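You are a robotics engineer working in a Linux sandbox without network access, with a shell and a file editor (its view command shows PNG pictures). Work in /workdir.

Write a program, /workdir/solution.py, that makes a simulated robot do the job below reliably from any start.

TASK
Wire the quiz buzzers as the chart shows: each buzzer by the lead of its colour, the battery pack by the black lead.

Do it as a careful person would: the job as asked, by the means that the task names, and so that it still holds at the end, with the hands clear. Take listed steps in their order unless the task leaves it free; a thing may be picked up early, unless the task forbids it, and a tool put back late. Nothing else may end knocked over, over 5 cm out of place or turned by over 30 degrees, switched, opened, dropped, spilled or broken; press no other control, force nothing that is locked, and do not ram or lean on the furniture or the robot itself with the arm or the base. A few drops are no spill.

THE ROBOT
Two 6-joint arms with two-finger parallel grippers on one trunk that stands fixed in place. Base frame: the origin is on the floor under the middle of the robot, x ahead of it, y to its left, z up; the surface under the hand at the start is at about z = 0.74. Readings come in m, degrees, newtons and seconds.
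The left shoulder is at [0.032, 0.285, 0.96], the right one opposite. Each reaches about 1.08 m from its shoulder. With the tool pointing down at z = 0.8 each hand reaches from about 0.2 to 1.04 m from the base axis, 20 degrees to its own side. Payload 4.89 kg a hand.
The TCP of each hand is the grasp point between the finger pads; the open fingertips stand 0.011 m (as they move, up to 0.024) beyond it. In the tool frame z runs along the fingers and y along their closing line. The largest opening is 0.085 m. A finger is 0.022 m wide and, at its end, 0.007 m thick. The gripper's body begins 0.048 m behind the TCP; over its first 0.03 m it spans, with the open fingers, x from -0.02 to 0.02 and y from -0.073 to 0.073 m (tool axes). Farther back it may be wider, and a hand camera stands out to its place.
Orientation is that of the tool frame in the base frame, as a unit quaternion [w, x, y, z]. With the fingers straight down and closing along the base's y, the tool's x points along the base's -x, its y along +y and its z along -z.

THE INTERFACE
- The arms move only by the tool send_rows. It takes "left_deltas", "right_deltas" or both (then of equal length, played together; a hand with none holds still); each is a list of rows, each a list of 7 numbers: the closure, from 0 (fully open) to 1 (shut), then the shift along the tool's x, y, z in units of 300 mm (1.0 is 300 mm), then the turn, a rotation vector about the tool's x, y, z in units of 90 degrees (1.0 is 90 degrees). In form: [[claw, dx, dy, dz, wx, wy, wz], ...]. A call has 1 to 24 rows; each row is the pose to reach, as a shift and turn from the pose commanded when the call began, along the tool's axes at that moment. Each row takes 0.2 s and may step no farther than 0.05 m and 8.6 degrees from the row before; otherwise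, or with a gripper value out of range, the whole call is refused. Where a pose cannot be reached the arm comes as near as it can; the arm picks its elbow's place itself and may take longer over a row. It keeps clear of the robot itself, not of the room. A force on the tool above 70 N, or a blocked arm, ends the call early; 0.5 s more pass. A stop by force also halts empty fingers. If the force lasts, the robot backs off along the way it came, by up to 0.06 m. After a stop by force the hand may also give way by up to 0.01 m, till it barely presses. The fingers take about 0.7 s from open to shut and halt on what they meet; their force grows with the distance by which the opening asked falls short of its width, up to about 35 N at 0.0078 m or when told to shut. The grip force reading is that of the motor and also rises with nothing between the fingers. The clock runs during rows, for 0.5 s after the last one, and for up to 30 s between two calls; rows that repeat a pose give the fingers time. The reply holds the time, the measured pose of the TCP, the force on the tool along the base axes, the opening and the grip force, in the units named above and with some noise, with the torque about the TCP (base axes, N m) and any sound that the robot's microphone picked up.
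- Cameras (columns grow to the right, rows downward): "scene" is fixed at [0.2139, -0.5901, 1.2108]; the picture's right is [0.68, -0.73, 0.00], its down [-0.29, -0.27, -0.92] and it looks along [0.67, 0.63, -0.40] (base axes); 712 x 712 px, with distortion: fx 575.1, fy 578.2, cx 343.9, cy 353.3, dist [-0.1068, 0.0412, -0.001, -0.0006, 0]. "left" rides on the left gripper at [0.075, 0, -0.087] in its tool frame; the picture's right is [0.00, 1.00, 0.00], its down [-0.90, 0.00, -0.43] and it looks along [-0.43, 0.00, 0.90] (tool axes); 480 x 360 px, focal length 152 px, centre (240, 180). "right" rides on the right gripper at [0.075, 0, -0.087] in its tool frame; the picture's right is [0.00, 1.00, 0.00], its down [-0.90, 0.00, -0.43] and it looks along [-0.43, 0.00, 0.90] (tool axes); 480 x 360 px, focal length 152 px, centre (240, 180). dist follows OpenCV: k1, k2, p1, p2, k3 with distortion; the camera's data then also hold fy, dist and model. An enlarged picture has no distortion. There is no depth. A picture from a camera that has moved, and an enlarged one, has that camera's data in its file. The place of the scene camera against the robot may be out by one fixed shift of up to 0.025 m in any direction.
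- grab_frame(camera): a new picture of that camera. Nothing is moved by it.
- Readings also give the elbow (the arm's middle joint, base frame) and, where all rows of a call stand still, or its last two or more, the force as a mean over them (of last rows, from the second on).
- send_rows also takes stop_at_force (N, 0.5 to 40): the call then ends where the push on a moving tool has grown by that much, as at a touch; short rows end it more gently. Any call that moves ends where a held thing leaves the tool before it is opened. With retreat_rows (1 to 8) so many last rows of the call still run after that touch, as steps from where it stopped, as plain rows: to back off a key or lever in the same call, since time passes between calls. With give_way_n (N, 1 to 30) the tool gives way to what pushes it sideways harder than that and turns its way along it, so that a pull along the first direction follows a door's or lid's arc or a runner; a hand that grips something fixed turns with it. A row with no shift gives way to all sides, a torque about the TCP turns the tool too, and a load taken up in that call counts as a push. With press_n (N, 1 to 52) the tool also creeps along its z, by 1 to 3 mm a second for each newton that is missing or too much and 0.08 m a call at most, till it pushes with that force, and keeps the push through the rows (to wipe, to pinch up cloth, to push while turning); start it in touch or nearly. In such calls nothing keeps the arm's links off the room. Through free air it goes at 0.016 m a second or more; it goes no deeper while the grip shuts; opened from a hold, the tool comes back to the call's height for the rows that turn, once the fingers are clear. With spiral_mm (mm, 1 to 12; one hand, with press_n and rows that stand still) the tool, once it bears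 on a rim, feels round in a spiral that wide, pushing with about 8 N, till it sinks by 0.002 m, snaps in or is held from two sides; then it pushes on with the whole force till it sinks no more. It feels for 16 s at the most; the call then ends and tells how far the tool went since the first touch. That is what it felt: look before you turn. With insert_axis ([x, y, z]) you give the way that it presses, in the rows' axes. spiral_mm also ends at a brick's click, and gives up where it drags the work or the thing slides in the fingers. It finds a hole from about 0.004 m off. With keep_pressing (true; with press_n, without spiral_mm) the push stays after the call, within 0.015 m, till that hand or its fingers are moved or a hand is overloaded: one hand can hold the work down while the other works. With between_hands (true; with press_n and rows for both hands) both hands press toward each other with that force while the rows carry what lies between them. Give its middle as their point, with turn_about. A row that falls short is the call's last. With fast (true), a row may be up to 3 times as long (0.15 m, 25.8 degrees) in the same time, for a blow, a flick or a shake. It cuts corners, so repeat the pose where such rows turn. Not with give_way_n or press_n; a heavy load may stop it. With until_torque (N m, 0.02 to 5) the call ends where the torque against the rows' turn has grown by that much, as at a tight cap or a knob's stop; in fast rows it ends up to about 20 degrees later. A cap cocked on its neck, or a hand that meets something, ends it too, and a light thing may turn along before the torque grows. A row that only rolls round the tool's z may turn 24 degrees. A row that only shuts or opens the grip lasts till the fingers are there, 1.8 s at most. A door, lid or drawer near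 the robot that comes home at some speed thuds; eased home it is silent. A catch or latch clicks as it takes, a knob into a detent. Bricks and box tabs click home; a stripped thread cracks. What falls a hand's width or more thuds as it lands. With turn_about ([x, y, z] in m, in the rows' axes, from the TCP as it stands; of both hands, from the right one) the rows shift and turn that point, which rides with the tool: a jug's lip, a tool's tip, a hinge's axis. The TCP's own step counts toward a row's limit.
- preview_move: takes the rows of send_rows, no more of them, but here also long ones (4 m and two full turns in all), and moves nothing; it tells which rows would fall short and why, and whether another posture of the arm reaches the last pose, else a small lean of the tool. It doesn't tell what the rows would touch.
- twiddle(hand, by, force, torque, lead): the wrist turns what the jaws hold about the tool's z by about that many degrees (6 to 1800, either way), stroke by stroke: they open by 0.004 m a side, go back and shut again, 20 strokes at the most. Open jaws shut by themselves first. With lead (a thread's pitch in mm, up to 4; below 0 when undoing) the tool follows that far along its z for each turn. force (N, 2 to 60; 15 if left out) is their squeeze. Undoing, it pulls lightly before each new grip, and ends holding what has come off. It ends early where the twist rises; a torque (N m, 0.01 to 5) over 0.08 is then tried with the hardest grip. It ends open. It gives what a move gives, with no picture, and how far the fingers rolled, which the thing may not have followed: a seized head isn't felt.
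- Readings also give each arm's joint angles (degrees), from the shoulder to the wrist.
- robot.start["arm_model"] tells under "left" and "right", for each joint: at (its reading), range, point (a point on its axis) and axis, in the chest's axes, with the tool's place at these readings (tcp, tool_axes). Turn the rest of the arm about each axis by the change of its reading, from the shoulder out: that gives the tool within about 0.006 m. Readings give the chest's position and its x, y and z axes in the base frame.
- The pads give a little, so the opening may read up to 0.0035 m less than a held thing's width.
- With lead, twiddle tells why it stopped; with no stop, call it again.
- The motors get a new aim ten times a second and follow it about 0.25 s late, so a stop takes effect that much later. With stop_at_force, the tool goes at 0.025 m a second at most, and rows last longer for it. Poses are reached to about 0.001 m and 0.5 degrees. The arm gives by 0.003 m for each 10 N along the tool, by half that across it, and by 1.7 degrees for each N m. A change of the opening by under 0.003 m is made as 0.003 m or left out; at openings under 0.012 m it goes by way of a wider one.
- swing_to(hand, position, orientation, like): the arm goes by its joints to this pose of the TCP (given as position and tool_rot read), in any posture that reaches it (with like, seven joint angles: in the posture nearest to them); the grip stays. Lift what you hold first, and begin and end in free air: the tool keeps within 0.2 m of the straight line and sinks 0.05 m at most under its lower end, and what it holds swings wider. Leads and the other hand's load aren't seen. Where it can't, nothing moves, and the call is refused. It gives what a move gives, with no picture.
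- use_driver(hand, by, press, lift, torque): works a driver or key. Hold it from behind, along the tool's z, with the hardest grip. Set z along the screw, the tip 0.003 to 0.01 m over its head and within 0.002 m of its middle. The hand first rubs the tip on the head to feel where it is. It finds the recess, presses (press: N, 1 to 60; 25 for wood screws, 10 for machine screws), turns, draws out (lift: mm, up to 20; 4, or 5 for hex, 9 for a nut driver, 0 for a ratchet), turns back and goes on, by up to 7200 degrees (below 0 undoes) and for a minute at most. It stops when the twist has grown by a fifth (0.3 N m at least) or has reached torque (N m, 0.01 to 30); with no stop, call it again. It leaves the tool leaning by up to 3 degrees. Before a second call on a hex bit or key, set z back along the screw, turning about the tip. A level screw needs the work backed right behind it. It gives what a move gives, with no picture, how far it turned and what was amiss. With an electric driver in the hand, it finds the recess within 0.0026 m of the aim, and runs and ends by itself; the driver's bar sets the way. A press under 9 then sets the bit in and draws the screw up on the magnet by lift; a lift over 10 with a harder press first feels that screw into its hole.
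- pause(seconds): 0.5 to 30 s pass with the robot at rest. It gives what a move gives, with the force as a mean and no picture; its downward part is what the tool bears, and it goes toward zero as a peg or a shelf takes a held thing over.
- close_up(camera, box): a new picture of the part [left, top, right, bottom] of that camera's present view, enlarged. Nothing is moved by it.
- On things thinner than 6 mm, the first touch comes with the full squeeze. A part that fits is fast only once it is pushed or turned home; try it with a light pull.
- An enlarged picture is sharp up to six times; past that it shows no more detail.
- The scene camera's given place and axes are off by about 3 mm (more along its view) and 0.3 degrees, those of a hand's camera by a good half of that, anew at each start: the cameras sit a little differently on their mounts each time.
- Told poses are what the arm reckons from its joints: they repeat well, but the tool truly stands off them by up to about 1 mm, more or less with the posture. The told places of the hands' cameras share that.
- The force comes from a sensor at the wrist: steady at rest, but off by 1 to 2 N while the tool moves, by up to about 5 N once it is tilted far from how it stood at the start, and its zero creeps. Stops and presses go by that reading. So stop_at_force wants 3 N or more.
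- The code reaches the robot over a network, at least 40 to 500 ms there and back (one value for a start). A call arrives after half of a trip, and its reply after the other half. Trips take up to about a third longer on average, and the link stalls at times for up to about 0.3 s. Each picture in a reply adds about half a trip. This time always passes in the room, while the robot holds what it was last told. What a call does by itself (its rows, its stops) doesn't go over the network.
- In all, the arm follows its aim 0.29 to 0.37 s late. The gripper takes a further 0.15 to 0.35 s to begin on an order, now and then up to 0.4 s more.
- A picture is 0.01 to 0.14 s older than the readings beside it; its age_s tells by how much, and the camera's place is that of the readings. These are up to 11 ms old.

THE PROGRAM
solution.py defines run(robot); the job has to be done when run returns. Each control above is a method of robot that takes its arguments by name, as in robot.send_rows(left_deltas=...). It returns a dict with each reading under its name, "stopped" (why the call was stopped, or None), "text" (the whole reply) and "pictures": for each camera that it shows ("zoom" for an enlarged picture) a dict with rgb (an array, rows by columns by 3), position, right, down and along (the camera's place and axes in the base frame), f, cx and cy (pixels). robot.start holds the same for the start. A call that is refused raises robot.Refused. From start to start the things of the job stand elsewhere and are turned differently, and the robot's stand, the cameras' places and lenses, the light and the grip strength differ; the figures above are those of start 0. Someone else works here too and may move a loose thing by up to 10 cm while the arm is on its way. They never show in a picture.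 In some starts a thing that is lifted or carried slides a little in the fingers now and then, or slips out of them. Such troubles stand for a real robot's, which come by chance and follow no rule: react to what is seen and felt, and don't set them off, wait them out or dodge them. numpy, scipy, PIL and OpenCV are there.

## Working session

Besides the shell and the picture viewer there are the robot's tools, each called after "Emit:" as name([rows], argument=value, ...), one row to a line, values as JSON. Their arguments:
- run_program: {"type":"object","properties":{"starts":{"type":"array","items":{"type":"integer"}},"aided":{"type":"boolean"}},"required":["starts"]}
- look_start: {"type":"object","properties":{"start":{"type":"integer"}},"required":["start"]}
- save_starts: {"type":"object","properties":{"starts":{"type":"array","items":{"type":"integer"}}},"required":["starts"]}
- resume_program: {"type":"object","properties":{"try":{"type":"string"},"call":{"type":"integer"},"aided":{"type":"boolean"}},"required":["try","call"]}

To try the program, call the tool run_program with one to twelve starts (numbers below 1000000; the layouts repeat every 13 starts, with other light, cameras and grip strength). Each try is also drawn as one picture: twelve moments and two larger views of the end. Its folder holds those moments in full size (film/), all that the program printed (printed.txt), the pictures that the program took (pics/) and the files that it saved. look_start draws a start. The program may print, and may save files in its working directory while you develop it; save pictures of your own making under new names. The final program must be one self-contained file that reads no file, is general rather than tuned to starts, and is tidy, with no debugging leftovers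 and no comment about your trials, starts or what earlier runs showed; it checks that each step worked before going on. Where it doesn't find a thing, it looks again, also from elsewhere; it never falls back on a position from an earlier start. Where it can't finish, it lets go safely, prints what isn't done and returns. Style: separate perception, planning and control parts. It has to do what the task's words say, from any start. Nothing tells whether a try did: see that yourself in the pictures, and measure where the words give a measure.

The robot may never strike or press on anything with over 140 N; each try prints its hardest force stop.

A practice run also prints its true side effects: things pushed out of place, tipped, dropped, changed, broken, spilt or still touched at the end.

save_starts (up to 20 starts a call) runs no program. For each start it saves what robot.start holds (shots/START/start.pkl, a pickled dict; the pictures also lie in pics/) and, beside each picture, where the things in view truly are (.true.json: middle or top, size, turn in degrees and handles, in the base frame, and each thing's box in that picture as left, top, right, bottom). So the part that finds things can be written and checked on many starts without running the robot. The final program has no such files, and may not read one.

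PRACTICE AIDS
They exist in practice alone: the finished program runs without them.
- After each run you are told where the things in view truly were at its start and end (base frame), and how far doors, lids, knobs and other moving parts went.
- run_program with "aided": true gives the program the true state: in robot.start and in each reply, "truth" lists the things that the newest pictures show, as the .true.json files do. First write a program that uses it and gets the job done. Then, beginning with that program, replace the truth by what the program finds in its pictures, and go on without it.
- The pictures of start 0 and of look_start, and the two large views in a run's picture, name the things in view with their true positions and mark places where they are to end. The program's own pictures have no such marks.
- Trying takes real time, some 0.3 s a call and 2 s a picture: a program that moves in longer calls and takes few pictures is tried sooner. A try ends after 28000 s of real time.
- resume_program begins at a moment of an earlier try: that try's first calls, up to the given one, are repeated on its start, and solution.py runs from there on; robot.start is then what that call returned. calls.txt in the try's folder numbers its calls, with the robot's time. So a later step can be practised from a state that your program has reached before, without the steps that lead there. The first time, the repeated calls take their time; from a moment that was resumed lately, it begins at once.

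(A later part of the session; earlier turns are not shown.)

View /workdir/tmp/a.png

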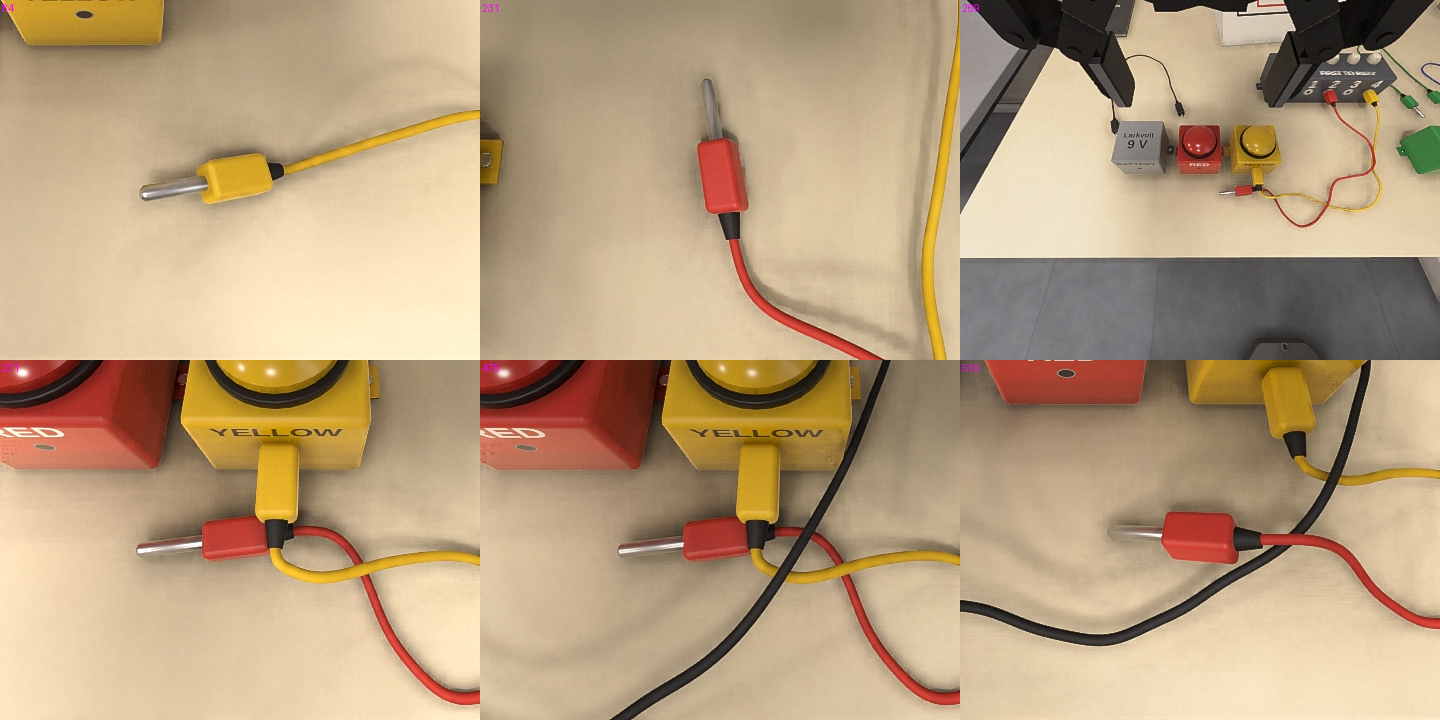

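```bash
cd /workdir && wc -l src/*.py && cat src/a_common.py src/d_planning.py
```

```text
  153 src/a_common.py
  376 src/b_perception.py
  145 src/c_plugs.py
  382 src/d_planning.py
  261 src/e_control.py
  378 src/f_job.py
 1695 total
"""Wires the quiz buzzers and the battery pack to the control unit as the chart shows.

Perception finds the boxes, their sockets, the chart's numbers and the loose plugs in the
hand cameras' pictures. Planning chooses a plug, a hand, a grasp and a route. Control carries
the plan out with guarded moves. Lengths are in metres, angles in degrees, forces in newtons.
"""
import itertools
from contextlib import suppress
from dataclasses import dataclass, replace
from functools import lru_cache

import cv2
import numpy as np
from scipy import ndimage
from scipy.sparse.csgraph import dijkstra
from scipy.spatial.transform import Rotation

# ======================================================================================
# The things and their sizes
# ======================================================================================

TABLE_Z = 0.74
SOCKET_Z = TABLE_Z + 0.040
HOLE_RADIUS = 0.0037
BUZZERS = ("red", "yellow", "green", "blue")
LEADS = BUZZERS + ("black",)

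BUZZER_SIZE = (0.072, 0.072, 0.066)
BOX_SIZES = {**dict.fromkeys(BUZZERS, BUZZER_SIZE),
             "battery": (0.080, 0.080, 0.068), "unit": (0.080, 0.250, 0.076)}
UNIT_SOCKETS = {"DC": 0.092, 1: 0.040, 2: -0.004, 3: -0.048, 4: -0.092}   # left of its middle

PLUG_BODY = np.array([0.030, 0.016, 0.016])
PLUG_ROUNDING = 0.003
PLUG_REST_Z = TABLE_Z + PLUG_BODY[2] / 2
RELIEF_LENGTH = 0.010
HANGING_LENGTH = 0.53   # from the fingers that hold one plug down to the tip of the other
PIN_LENGTH = {**dict.fromkeys(BUZZERS, 0.030), "black": 0.010}

CAMERA_IN_TOOL = np.array([0.075, 0.0, -0.087])
RELEASE_OPENING = 0.026
CORD_OPENING = 0.018
UP = np.array([0.0, 0.0, 1.0])


def normalized(vector):
    return vector / np.maximum(np.linalg.norm(vector, axis=-1, keepdims=True), 1e-12)


def wrapped(angle):
    return (angle + 180.0) % 360.0 - 180.0


def direction(heading):
    return np.array([np.cos(np.radians(heading)), np.sin(np.radians(heading)), 0.0])


def turned(heading, pitch=0.0, roll=0.0):
    """Axes whose x points along the heading, raised by the pitch; the roll is about the heading."""
    return Rotation.from_euler("ZXY", [heading, roll, -pitch], degrees=True).as_matrix()


@dataclass
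class Box:
    """A housing on the table. Its sockets face against its heading."""
    name: str
    centre: np.ndarray
    heading: float
    size: np.ndarray

    @property
    def axes(self):
        return turned(self.heading)

    def corners(self, margin=0.0):
        signs = np.array(list(itertools.product((-1, 1), repeat=3)))
        return self.centre + (signs * (self.size / 2 + margin)) @ self.axes.T

    def distance(self, points):
        beyond = np.abs((points - self.centre) @ self.axes) - self.size / 2
        return np.linalg.norm(np.maximum(beyond, 0), axis=-1) + np.minimum(beyond.max(axis=-1), 0)

    def parts(self):
        """The housing with what stands out from it: screw tabs, and a dome or the lamps."""
        def part(offset, size):
            return Box(self.name, self.centre + self.axes @ offset, self.heading, np.array(size))

        depth, width, height = self.size
        parts = [self, part([0, 0, 0.003 - height / 2], [0.020, width + 0.026, 0.006])]
        if self.name in BUZZERS:
            parts += [part([0, 0, height / 2 + 0.004], [0.058, 0.058, 0.008]),
                      part([0, 0, height / 2 + 0.012], [0.044, 0.044, 0.024])]
        if self.name == "unit":
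            parts.append(part([0.010, -0.026, height / 2 + 0.008], [0.020, 0.154, 0.016]))
        return parts

    def socket(self, label=None):
        side = UNIT_SOCKETS[label] if self.name == "unit" else 0.0
        mouth = self.centre + self.axes @ [-self.size[0] / 2, side, 0.0]
        name = self.name if label is None else f"{self.name} socket {label}"
        return Socket(name, np.array([mouth[0], mouth[1], SOCKET_Z]), self.heading)


@dataclass
class Socket:
    name: str
    mouth: np.ndarray
    heading: float

    def seat(self):
        """Where the middle of a plug's body is once it is home."""
        return self.mouth - direction(self.heading) * PLUG_BODY[0] / 2


@dataclass
class Plug:
    """A plug: the middle of its body and its axes, x towards the pin."""
    colour: str
    centre: np.ndarray
    axes: np.ndarray

    @property
    def heading(self):
        return np.degrees(np.arctan2(self.axes[1, 0], self.axes[0, 0]))

    @property
    def pitch(self):
        return np.degrees(np.arcsin(np.clip(self.axes[2, 0], -1, 1)))

    @property
    def tip(self):
        return self.at(PLUG_BODY[0] / 2 + PIN_LENGTH[self.colour])

    @property
    def tail(self):
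        return self.at(-PLUG_BODY[0] / 2 - RELIEF_LENGTH)

    def at(self, along):
        return self.centre + along * self.axes[:, 0]

    def box(self):
        return Box(self.colour, self.centre, self.heading, PLUG_BODY)

    def cord_box(self):
        """The room that the cord takes as it bends away from the plug."""
        return Box(self.colour, self.at(-0.033), self.heading, np.array([0.036, 0.016, 0.016]))

    def at_height(self, height, eye):
        """The plug moved to this height along the line of sight from the eye."""
        ray = self.centre - eye
        return replace(self, centre=self.centre + ray * (height - self.centre[2]) / ray[2])


# ======================================================================================
# Planning
#
# A pose of the tool is an array: x, y, z, heading, pitch, roll. At heading 0 the camera is
# on the robot's side of the fingers; a pitch tips the fingers away from the camera.
# ======================================================================================

TRAVEL_Z = TABLE_Z + 0.135
FLIP = np.array([-1.0, 1.0, -1.0])


def tool_axes(pose):
    return turned(*pose[3:]) * FLIP


def pose_of(position, axes):
    heading, roll, pitch = Rotation.from_matrix(axes * FLIP).as_euler("ZXY", degrees=True)
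    return np.r_[position, heading, -pitch, roll]


def shifted(pose, shift):
    return np.r_[pose[:3] + shift, pose[3:]]


def backed_off(pose, distance):
    return shifted(pose, -distance * tool_axes(pose)[:, 2])


def at_travel_height(pose):
    return np.r_[pose[:2], max(pose[2], TRAVEL_Z), pose[3:]]


def in_tool(plug, pose):
    axes = tool_axes(pose)
    return replace(plug, centre=(plug.centre - pose[:3]) @ axes, axes=axes.T @ plug.axes)


def in_room(held, pose):
    axes = tool_axes(pose)
    return replace(held, centre=pose[:3] + axes @ held.centre, axes=axes @ held.axes)


def placing(held, centre, heading, lean=0.0):
    """The tool's pose that brings a held plug here, its pin level, rolled about it by the lean."""
    axes = turned(heading, roll=lean) @ held.axes.T
    return pose_of(centre - axes @ held.centre, axes)


def swung_about(pose, pivot, heading, pitch, yaw):
    """The pose turned about a pivot, up and to the left as seen along the heading."""
    turn = turned(heading + yaw, pitch) @ turned(heading).T
    return pose_of(pivot + turn @ (pose[:3] - pivot), turn @ tool_axes(pose))


def swaying(pose, pivot, heading, angle):
    """Poses that swing the tool twice round a narrow cone with its point at the pivot."""
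    rows = np.arange(1, 23)
    sizes = angle * np.minimum(np.minimum(rows, rows[-1] - rows) / 3, 1)
    return [swung_about(pose, pivot, heading, size * np.cos(phase), size * np.sin(phase))
            for size, phase in zip(sizes, rows * 2 * np.pi / 10)]


# -- What an arm can reach --------------------------------------------------------------

class Arm:
    """The kinematics of one arm, from the robot's own description of it."""

    def __init__(self, model, chest_position, chest_axes):
        chest = np.array(chest_axes)
        moving = [i for i, (low, high) in enumerate(model["range"]) if high > low]
        self.points = np.array(model["point"])[moving] @ chest + chest_position
        self.spindles = normalized(np.array(model["axis"])[moving] @ chest)
        self.rest = np.array(model["at"])[moving]
        self.limits = np.array(model["range"])[moving] + np.outer([3, 3, 14, 3, 3, 3], [1, -1])
        self.tcp = np.array(model["tcp"]) @ chest + chest_position
        self.axes = (np.array(model["tool_axes"]) @ chest).T

    def _forward(self, angles):
        turn, shift, pivots, spindles = np.eye(3), np.zeros(3), [], []
        for point, spindle, change in zip(self.points, self.spindles, angles - self.rest):
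            pivots.append(turn @ point + shift)
            spindles.append(turn @ spindle)
            spin = cv2.Rodrigues(spindles[-1] * np.radians(change))[0]
            turn, shift = spin @ turn, spin @ (shift - pivots[-1]) + pivots[-1]
        return turn @ self.tcp + shift, turn @ self.axes, np.array(pivots), np.array(spindles)

    def _solve(self, pose):
        """Whether the pose is in reach, and the tool's heading there with the wrist unturned."""
        goal, angles = tool_axes(pose), np.append(self.rest[:-1], 0.0)
        for _ in range(25):
            tcp, axes, pivots, spindles = self._forward(angles)
            error = np.r_[pose[:3] - tcp, 0.3 * np.cross(axes[:, 2], goal[:, 2])]
            if np.abs(error).max() < 1e-4:
                break
            tilts = spindles - np.outer(spindles @ axes[:, 2], axes[:, 2])
            slopes = np.hstack([np.cross(spindles, tcp - pivots), 0.3 * tilts])[:-1].T
            step = np.degrees(np.linalg.solve(slopes.T @ slopes + 1e-4 * np.eye(5), slopes.T @ error))
            angles[:-1] += step / max(1.0, np.abs(step).max() / 25)
            angles[:-1] = np.clip(angles[:-1], *self.limits[:-1].T)
        wrist = np.degrees(np.arctan2(np.cross(axes[:, 0], goal[:, 0]) @ spindles[-1],
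                                      axes[:, 0] @ goal[:, 0]))
        reached = np.abs(error).max() < 5e-4 and self.limits[-1, 0] < wrist < self.limits[-1, 1]
        return reached, pose_of(tcp, axes)[3]

    def reaches(self, *poses):
        return all(self._solve(pose)[0] for pose in poses)

    def unwound(self, pose):
        """The pose with its heading counted the way round that the wrist has to turn."""
        neutral = self._solve(pose)[1]
        return np.r_[pose[:3], neutral + wrapped(pose[3] - neutral), pose[4:]]


def viewpoint(arm, target, back, height, side=0.0):
    """A pose in reach whose camera sees the target from about this far back, up and aside."""
    for distance in back + np.arange(0.0, 0.4, 0.03):
        pitch = np.degrees(np.arctan2(distance, height)) - 3.0
        eye = target + [-distance, side, height]
        pose = at_travel_height(np.r_[eye - turned(0, pitch) * FLIP @ CAMERA_IN_TOOL, 0, pitch, 0])
        if arm.reaches(pose):
            return pose
    return None


# -- Grasps -----------------------------------------------------------------------------

def fingertip_depth(opening):
    """How far the fingertips stand beyond the TCP; they advance as they close."""
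    return np.sqrt(0.0575 ** 2 - (opening / 2 - 0.0057) ** 2) - 0.033


@lru_cache(maxsize=None)
def gripper_points(opening):
    """Points on the outside of the gripper and its camera, in tool axes."""
    inner = opening / 2
    # Height above the fingertips, half width, and how far the finger stands out.
    profile = np.array([(0.000, 0.0110, inner + 0.0075), (0.033, 0.0110, inner + 0.0085),
                        (0.038, 0.0195, inner + 0.0200), (0.045, 0.0195, inner + 0.0310),
                        (0.056, 0.0195, inner + 0.0340), (0.090, 0.0195, 0.066),
                        (0.102, 0.0375, 0.068), (0.140, 0.0375, 0.050)])
    points = []
    for height in np.union1d(profile[:, 0], np.arange(0, 0.11, 0.005)):
        half, outer = (np.interp(height, profile[:, 0], profile[:, k]) for k in (1, 2))
        rim = [(x, y) for x in (-half, half) for y in np.linspace(inner, outer, 4)] + [(0, outer)]
        points += [(x, side * y, fingertip_depth(opening) - height) for x, y in rim for side in (-1, 1)]
    camera = CAMERA_IN_TOOL + 0.021 * np.array(list(itertools.product((-1, 0, 1), repeat=3)))
    return np.vstack([points, camera])


def clearance(pose, opening, obstacles):
    points = pose[:3] + gripper_points(opening) @ tool_axes(pose).T
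    return min((box.distance(points).min() for box in obstacles
                if box.distance(pose[:3]) < 0.16), default=1.0)


@dataclass
class Grasp:
    pose: np.ndarray
    opening: float
    held: Plug      # the plug as it will sit in the fingers, in tool axes


def grasp_styles():
    """Ways to take a plug, as (cost, pitch, offset, roll, twist, opening), the best first.

    Tipping the fingers towards the pin and holding the body behind its middle keeps the
    knuckles off the housing when the plug goes home.
    """
    styles = itertools.product((10, 3, 18, -5, -15, -25, 26), (0.004, 0.0, 0.008, 0.011, -0.004),
                               (0, -7, 7, -14, 14, -22, 22), (0, -9, 9), (0.034, 0.028, 0.023))
    return sorted((abs(pitch - 10) / 16 + abs(offset - 0.004) / 0.007 + abs(roll) / 7
                   + abs(twist) / 6 + (0.034 - opening) / 0.012, pitch, offset, roll, twist, opening)
                  for pitch, offset, roll, twist, opening in styles
                  if opening > 0.025 or not twist)


def grasp_on(plug, pitch, offset, roll, twist, opening, above_table):
    """The grasp as deep as the table allows, or None if the pads would get too little of the plug."""
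    axes = plug.axes @ turned(twist, pitch, roll) * FLIP
    depth = fingertip_depth(PLUG_BODY[1])
    position = plug.at(-offset) - (depth - 0.010) * axes[:, 2]
    lowest = min((position + gripper_points(width) @ axes.T)[:, 2].min()
                 for width in (opening, PLUG_BODY[1]))
    lift = max(TABLE_Z + above_table - lowest, 0.0) / -axes[2, 2]
    if lift > 0.0105:
        return None
    position = position - lift * axes[:, 2]
    centre = (plug.centre - position) @ axes * [1, 0, 1]
    return Grasp(pose_of(position, axes), opening,
                 replace(plug, centre=centre, axes=(turned(0, pitch) * FLIP).T))


def landing_points(grasp):
    """The patches of table that the fingers come down on and sweep as they close."""
    along, out = np.meshgrid(np.linspace(-0.012, 0.012, 13),
                             np.linspace(PLUG_BODY[1] / 2, grasp.opening / 2 + 0.009, 10))
    local = np.vstack([np.dstack([along, side * out, np.full_like(out, 0.022)]) for side in (-1, 1)])
    points = grasp.pose[:3] + local @ tool_axes(grasp.pose).T
    points[..., 2] = TABLE_Z + 0.003
    return points


def approach(grasp):
    """The pose at travel height from which the fingers come down along their own axis."""
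    rise = (TRAVEL_Z - grasp.pose[2]) / -tool_axes(grasp.pose)[2, 2]
    return at_travel_height(backed_off(grasp.pose, max(rise, 0.04)))


def home_pose(arm, held, socket, fixtures, margin=0.002):
    """A free pose in reach with the held plug home in the socket, or None."""
    for lean in (0, 12, -12, 24, -24):
        pose = placing(held, socket.seat(), socket.heading, lean)
        if clearance(pose, RELEASE_OPENING, fixtures) > margin and arm.reaches(pose):
            return pose
    return None


def choose_grasp(arm, plug, fixtures, loose, cords_at, socket=None):
    """The best grasp of the plug that is free and in reach; with a socket, one that can plug it in."""
    best, best_cost, in_reach, plugs_in = None, np.inf, {}, {}
    for cost, *style in grasp_styles():
        pitch, offset, roll, twist, opening = style
        if cost >= best_cost:
            break
        if not in_reach.get((pitch, roll, twist), True) or not plugs_in.get((pitch, offset), True):
            continue
        grasp = grasp_on(plug, *style, above_table=0.002)
        if grasp is None or clearance(grasp.pose, opening, fixtures) < 0.002:
            continue
        covered = cords_at(landing_points(grasp)).mean()
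        if covered > 0.02:
            grasp = grasp_on(plug, *style, above_table=0.0058)
            cost += 0.8 + 3 * covered
        if grasp is None or cost >= best_cost:
            continue
        room = min(clearance(backed_off(grasp.pose, back), opening, fixtures + loose)
                   for back in (0.0, 0.012, 0.025, 0.04, 0.06))
        cost += 2 * (1 - ramp(room, 0.002, 0.005))
        if room < 0.002 or cost >= best_cost:
            continue
        in_reach[pitch, roll, twist] = arm.reaches(grasp.pose, approach(grasp))
        plugs_in[pitch, offset] = (socket is None
                                   or home_pose(arm, grasp.held, socket, fixtures) is not None)
        if in_reach[pitch, roll, twist] and plugs_in[pitch, offset]:
            best, best_cost = grasp, cost
    return best


def cord_grasp(arm, place, heading, obstacles):
    """A free pose in reach that pinches a cord on the table with the fingertips, or None."""
    height = TABLE_Z + fingertip_depth(0.004) + 0.0004
    for turn in (0, 180, 25, -25, 155, -155):
        pose = np.r_[place[:2], height, heading + turn, 0.0, 0.0]
        room = min(clearance(backed_off(pose, back), CORD_OPENING, obstacles)
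                   for back in (0.0, 0.02, 0.04, 0.06))
        if room > 0.003 and arm.reaches(pose, at_travel_height(pose)):
            return pose
    return None


def resting_pose(arm, held, places, heading, fixtures):
    """A free pose in reach that lays the held plug down at one of the places, or None."""
    for turn, place in itertools.product((0, 45, -45, 90, -90, 135, -135), places):
        pose = placing(held, np.r_[place[:2], PLUG_REST_Z + 0.001], heading + turn)
        if clearance(pose, RELEASE_OPENING, fixtures) > 0.006 and arm.reaches(pose):
            return pose
    return None


class Clearing:
    """The open strip of table between the housings' fronts and the table's edge."""

    def __init__(self, boxes):
        self.unit = boxes["unit"]
        fronts = [self.local(box.socket().mouth)[0] for box in boxes.values() if box is not self.unit]
        self.ahead = min(fronts, default=-0.2) - 0.07

    def local(self, place):
        """How far a place is ahead of the unit's middle, and to the left of it."""
        return ((place - self.unit.centre) @ self.unit.axes)[:2]

    def at(self, ahead=0.0, left=0.0, height=TABLE_Z):
        return np.r_[(self.unit.centre + self.unit.axes @ [self.ahead + ahead, left, 0.0])[:2], height]

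    def before(self, socket, ahead=0.0, outward=0.0, height=TABLE_Z):
        left = self.local(socket.mouth)[1]
        return self.at(ahead, left + np.sign(left) * outward, height)

    def is_near(self, place):
        """Whether the place is on the part of the table where the leads can lie."""
        ahead, left = self.local(place)
        return self.ahead - 0.065 < ahead < 0.2 and abs(left) < 0.62


def hanging_pose(arm, place):
    """A pose in reach, over the place if it can be, from which a whole lead hangs free."""
    outward = normalized(place[:2] - arm.points[0, :2])
    bearing = np.degrees(np.arctan2(outward[1], outward[0]))
    for nearer, heading, pitch in itertools.product(np.arange(0.0, 0.5, 0.04), (0.0, bearing), (45, 60)):
        pose = np.r_[place[:2] - nearer * outward, TABLE_Z + HANGING_LENGTH + 0.125, heading, pitch, 0.0]
        if arm.reaches(pose):
            return pose
    return None


def laying_way(clearing, near, far):
    """The points that lay a hanging lead along the clearing, from the far socket to the near one."""
    behind = 0.035      # the cord hangs this far behind the fingers
    start = clearing.before(far, behind, 0.03, TABLE_Z + HANGING_LENGTH)
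    corner = clearing.before(near, behind)
    along = np.linalg.norm((corner - start)[:2])
    left_over = np.linalg.norm((near.mouth - corner)[:2]) - 0.06
    corner[2] = TRAVEL_Z + (start[2] - TRAVEL_Z) * left_over / (along + left_over)
    return [start, corner]


def wiring_order(clearing, sockets, leads):
    """The colours, on each side from the inside out, and the leads nearest to the unit first.

    So the table before each housing is still free when its turn comes, and no lead is laid
    across one that is still to be picked up.
    """
    lefts = {colour: clearing.local(socket.mouth)[1] for colour, socket in sockets.items()}
    order = []
    while lefts:
        innermost = [colour for colour, left in lefts.items()
                     if not any(0 < other / left < 1 for other in lefts.values())]
        order.append(min(innermost, key=lambda colour: abs(
            clearing.local(leads.get(colour, sockets[colour].mouth))[1])))
        del lefts[order[-1]]
    return order


# -- Routes -----------------------------------------------------------------------------

ROUTE_MARGIN = 0.03


def room_in_plan(points, boxes):
    flat = np.column_stack([points, np.full(len(points), TABLE_Z + 0.01)])
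    return np.min([box.distance(flat) for box in boxes], axis=0)


def route(start, goal, boxes):
    """The shortest way in plan that keeps a trailing cord beside the housings, not over them."""
    nodes = np.vstack([start[:2], goal[:2]] + [box.corners(ROUTE_MARGIN)[::2, :2] for box in boxes])
    nodes = nodes[(np.arange(len(nodes)) < 2) | (room_in_plan(nodes, boxes) > 0.9 * ROUTE_MARGIN)]
    costs = np.zeros((len(nodes), len(nodes)))
    for i, j in itertools.combinations(range(len(nodes)), 2):
        room = room_in_plan(np.linspace(nodes[i], nodes[j], 60), boxes)
        crowded = 1 - ramp(room, 0.0, 0.8 * ROUTE_MARGIN)
        costs[i, j] = (np.linalg.norm(nodes[i] - nodes[j]) + 1e-6) * (1 + 20 * crowded.mean())
    _, before = dijkstra(costs, directed=False, indices=1, return_predecessors=True)
    way = [0]
    while way[-1] != 1:
        way.append(before[way[-1]])
    return list(nodes[way])


def pulled_tight(way, boxes):
    """The way without those corners that can be cut with no housing in between."""
    for i in range(1, len(way) - 1):
        cut_off = np.linspace(way[i], np.linspace(way[i - 1], way[i + 1], 40), 30).reshape(-1, 2)
        needed = min(0.8 * ROUTE_MARGIN, *room_in_plan([way[i - 1], way[i + 1]], boxes)) - 0.001
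        if room_in_plan(cut_off, boxes).min() > needed:
            return pulled_tight(way[:i] + way[i + 1:], boxes)
    return way


def carrying_way(start, goal, boxes, anchor):
    """The points at the goal's height that a lead's end passes between start and goal.

    A lead that is already plugged in at its other end is led past that socket, so that it
    comes to lie on the short side of the housings.
    """
    stops = [start, goal]
    if anchor is not None:
        stops.insert(1, anchor.mouth - 0.11 * direction(anchor.heading))
    way = [start[:2]] + [point for leg in zip(stops, stops[1:]) for point in route(*leg, boxes)[1:]]
    return [np.r_[point, goal[2]] for point in pulled_tight(way, boxes)[1:-1]]
```

```bash
cd /workdir && cat src/e_control.py
```

```text
# ======================================================================================
# Control
# ======================================================================================

FULL_OPENING = 0.0853
GUARD_FORCE = 6.0
FEEL_FORCE = 11.0
PUSH_FORCE = 26.0
SIDEWAYS_GIVE = 0.00015     # of the arm, for each newton


class Setback(Exception):
    """A step has not worked. The hand is made free, and the step is tried afresh."""


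class OutOfGrasp(Setback):
    """No loose plug of a lead lies where the fingers can take it."""


def require(condition, problem):
    if not condition:
        raise Setback(problem)


class Hand:
    """One arm with its gripper and camera."""

    def __init__(self, robot, side):
        self.robot, self.side = robot, side
        self.reading = start = robot.start
        self.arm = Arm(start["arm_model"][side], start["chest position"], start["chest axes"])
        self.first_view, self.first_pose = View(start["pictures"][side]), self.pose
        self.table_colour = None
        self.closure = 0.0
        self.held = None            # the plug in the fingers, in tool axes
        self.squints = []           # how far to the left of the fingers' middle held plugs appeared

    @property
    def pose(self):
        w, x, y, z = self.reading[f"{self.side}_tool_rot"]
        return pose_of(self.reading[f"{self.side}_position"],
                       Rotation.from_quat([x, y, z, w]).as_matrix())

    @property
    def opening(self):
        return self.reading[f"{self.side}_grip_width"]

    @property
    def force(self):
        return np.array(self.reading[f"{self.side}_force"])

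    @property
    def plug(self):
        return in_room(self.held, self.pose)

    @property
    def holds_plug(self):
        return self.closure == 1.0 and abs(self.opening - PLUG_BODY[1]) < 0.0025

    @property
    def holds_cord(self):
        return self.closure == 1.0 and 0.0015 < self.opening < 0.006

    @property
    def is_low(self):
        return self.pose[2] < TRAVEL_Z - 0.008

    def off(self, pose):
        """How far the tool is from the pose; a degree counts as two millimetres."""
        turn = Rotation.from_matrix(tool_axes(self.pose).T @ tool_axes(pose)).magnitude()
        return max(np.linalg.norm(self.pose[:3] - pose[:3]), 0.002 * np.degrees(turn))

    def send(self, poses, **options):
        """Plays the poses as rows. Tells whether they all ran."""
        start, axes = self.pose, tool_axes(self.pose)
        rows = [[self.closure, *((pose[:3] - start[:3]) @ axes / 0.3).tolist(),
                 *(Rotation.from_matrix(axes.T @ tool_axes(pose)).as_rotvec() * 2 / np.pi).tolist()]
                for pose in poses]
        try:
            self.reading = self.robot.send_rows(**{f"{self.side}_deltas": rows}, **options)
        except self.robot.Refused:
            return False
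        return not self.reading["stopped"]

    def follow(self, points, goal, step, **options):
        """Passes the points, a step to a row, and turns evenly on the way to the goal."""
        start, goal = self.arm.unwound(self.pose), self.arm.unwound(goal)
        points = np.vstack([start[:3], *points, goal[:3]])
        covered = np.cumsum(np.linalg.norm(np.diff(points, axis=0), axis=1) + 1e-6)
        path = [start]
        for point, share in zip(points[1:], covered / covered[-1]):
            corner = np.r_[point, start[3:] + (goal[3:] - start[3:]) * share]
            change = corner - path[-1]
            count = max(np.linalg.norm(change[:3]) / step, np.abs(change[3:]).sum() / 6.5)
            path.extend(np.linspace(path[-1], corner, int(count) + 2)[1:])
        parts = (path[first:first + 22] for first in range(1, len(path), 22))
        return all(self.send(part + part[-1:] * 2, **options) for part in parts)

    def move(self, goal, via=(), guard=None, step=0.04, within=0.006):
        """Goes to the goal through the via points. Tells whether it got there.

        With a guard it goes slowly and stops at that force; among the things it always has one.
        """
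        guard = guard or (GUARD_FORCE if self.is_low else None)
        options = {"step": 0.025, "stop_at_force": guard} if guard else {"step": step}
        if not self.follow(via, goal, **options):
            return False
        if self.off(goal) > within and not self.follow([], goal, **options):
            return False
        return self.off(goal) < 0.008

    def aim_fingers(self, opening):
        """Sets the opening that the next rows ask for."""
        self.closure = float(np.clip(1 - opening / FULL_OPENING, 0, 1))

    def grip(self, opening):
        self.aim_fingers(opening)
        self.send([self.pose] * 3)

    def press(self, along, force, poses, **options):
        """Pushes the tool along a direction of the room. Tells whether something snapped home."""
        axis = (along @ tool_axes(self.pose)).tolist()
        self.send(poses, press_n=force, insert_axis=axis, **options)
        return any(line.startswith("heard") and ("snap" in line or "click" in line)
                   for line in self.reading["text"].splitlines())

    def pull(self, shift):
        """Draws the tool straight by the shift, whatever holds it back."""
        self.follow([], shifted(self.pose, shift), step=0.004)

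    def look(self, target, zoom):
        """An enlarged picture around the target."""
        if self.table_colour is None:
            whole = self.robot.grab_frame(camera=self.side)["pictures"][self.side]
            self.table_colour = View(whole).table_colour
        local = (target - self.pose[:3]) @ tool_axes(self.pose)
        pixel = self.first_view.project(self.first_pose[:3] + tool_axes(self.first_pose) @ local)
        whole = np.array(self.first_view.shape[::-1])
        size = np.round(whole / zoom)
        corner = np.clip(np.round(pixel - size / 2), 0, whole - size)
        reply = self.robot.close_up(camera=self.side, box=[int(v) for v in (*corner, *(corner + size))])
        return View(reply["pictures"]["zoom"], self.table_colour)

    def look_at(self, target, zoom, back, height, side=0.0):
        """Goes to a viewpoint with open fingers and looks at the target."""
        pose = viewpoint(self.arm, target, back, height, side)
        require(pose is not None, "no viewpoint is in reach")
        require(self.rise(), "the hand is caught")
        self.aim_fingers(FULL_OPENING)
        require(self.move(pose, within=0.008), "the way to a viewpoint is blocked")
        return self.look(target, zoom)

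    def rise(self, along_fingers=False):
        """Draws the fingers out from among the things, up to travel height."""
        for _ in range(3):
            if not self.is_low:
                return True
            _, closing, fingers = tool_axes(self.pose).T
            way = -fingers if along_fingers else normalized(UP - closing[2] * closing)
            clear = shifted(self.pose, min(0.05, TRAVEL_Z - self.pose[2]) * way)
            self.move(at_travel_height(clear), via=[clear[:3]], guard=1.5 * GUARD_FORCE)
            if self.closure == 1.0:
                break
            along_fingers = not along_fingers
        return not self.is_low

    def let_go(self, along_fingers=True):
        self.grip(RELEASE_OPENING)
        self.held = None
        self.rise(along_fingers)

    def park(self):
        place = np.array([0.40, 0.47 if self.side == "left" else -0.47, 1.08, 0, 0, 0])
        if self.off(place) > 0.02 and self.rise():
            self.aim_fingers(FULL_OPENING)
            self.move(place, within=0.02)


class Insertion:
    """Puts the plug that a hand holds lined up before a socket into it, by feel and by ear."""

    def __init__(self, hand, socket, lined_up, fixtures):
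        self.hand, self.socket, self.lined_up, self.fixtures = hand, socket, lined_up, fixtures
        self.inward = direction(socket.heading)
        self.pin = PIN_LENGTH[hand.held.colour]
        self.unloaded = hand.force
        self.snapped = False

    @property
    def depth(self):
        return (self.hand.plug.tip - self.socket.mouth) @ self.inward

    @property
    def is_deep(self):
        return self.snapped or self.depth > 0.4 * self.pin

    def across(self, vector):
        return vector - (vector @ self.inward) * self.inward

    def press(self, force, poses, **options):
        self.snapped |= self.hand.press(self.inward, force, poses, **options)

    def ease_to(self, pose):
        self.press(FEEL_FORCE, [*np.linspace(self.hand.pose, pose, 9)[1:], *[pose] * 6])

    def feel_in(self):
        """Pushes gently, and feels round if the pin meets the housing. Tells if it is in the socket."""
        hand = self.hand
        self.press(FEEL_FORCE, [hand.pose] * 12)
        if self.is_deep:
            return True
        self.press(FEEL_FORCE, [hand.pose] * 6, spiral_mm=6.0)
        if not (self.snapped or hand.reading["stopped"] or self.depth > 0.004):
            return False
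        upright = np.r_[hand.pose[:3], self.lined_up[3:]]
        self.ease_to(shifted(upright, hand.plug.tip - in_room(hand.held, upright).tip))
        if not self.is_deep:
            self.ease_to(shifted(hand.pose, self.across((self.lined_up - hand.pose)[:3])))
        return True

    def push(self):
        """Pushes firmly. While the pin jams, yields to the sideways force and sways the plug."""
        hand = self.hand
        for sway in (0.0, 0.0, 1.5, 2.5):
            if self.snapped or not hand.holds_plug:
                return
            yielding = np.clip(SIDEWAYS_GIVE * self.across(hand.force - self.unloaded), -0.0012, 0.0012)
            pose = shifted(hand.pose, yielding)
            self.press(PUSH_FORCE, swaying(pose, self.socket.mouth + 0.3 * self.pin * self.inward,
                                           self.socket.heading, sway) if sway else [pose] * 10)

    def regrip(self):
        """Lets the plug settle in the socket, and takes it anew, deep and square."""
        hand = self.hand
        seen = plug_offset(hand.look(hand.plug.centre, 4.0), hand.plug)
        short = self.pin - self.depth - (0.0 if seen is None else min(seen[0], 0.0))
        plug = Plug(hand.held.colour, self.socket.seat() - max(short, 0.0) * self.inward,
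                    turned(self.socket.heading))
        grasp = choose_grasp(hand.arm, plug, self.fixtures, [], lambda points: np.zeros(1), self.socket)
        if grasp is not None:
            hand.grip(RELEASE_OPENING)
            hand.move(grasp.pose, within=0.0006)
            hand.grip(0.0)
            hand.held = in_tool(plug, hand.pose)

    def push_home(self):
        """Tells whether the plug has snapped in."""
        far_in = self.depth > 0.012
        self.push()
        for _ in range(2):
            if not self.snapped and far_in:
                self.regrip()
                self.push()
        if self.snapped:
            self.press(0.7 * PUSH_FORCE, [self.hand.pose] * 5)
        return self.snapped

    def withdraw(self):
        self.hand.pull(-(max(self.depth, 0.0) + 0.012) * self.inward)
```

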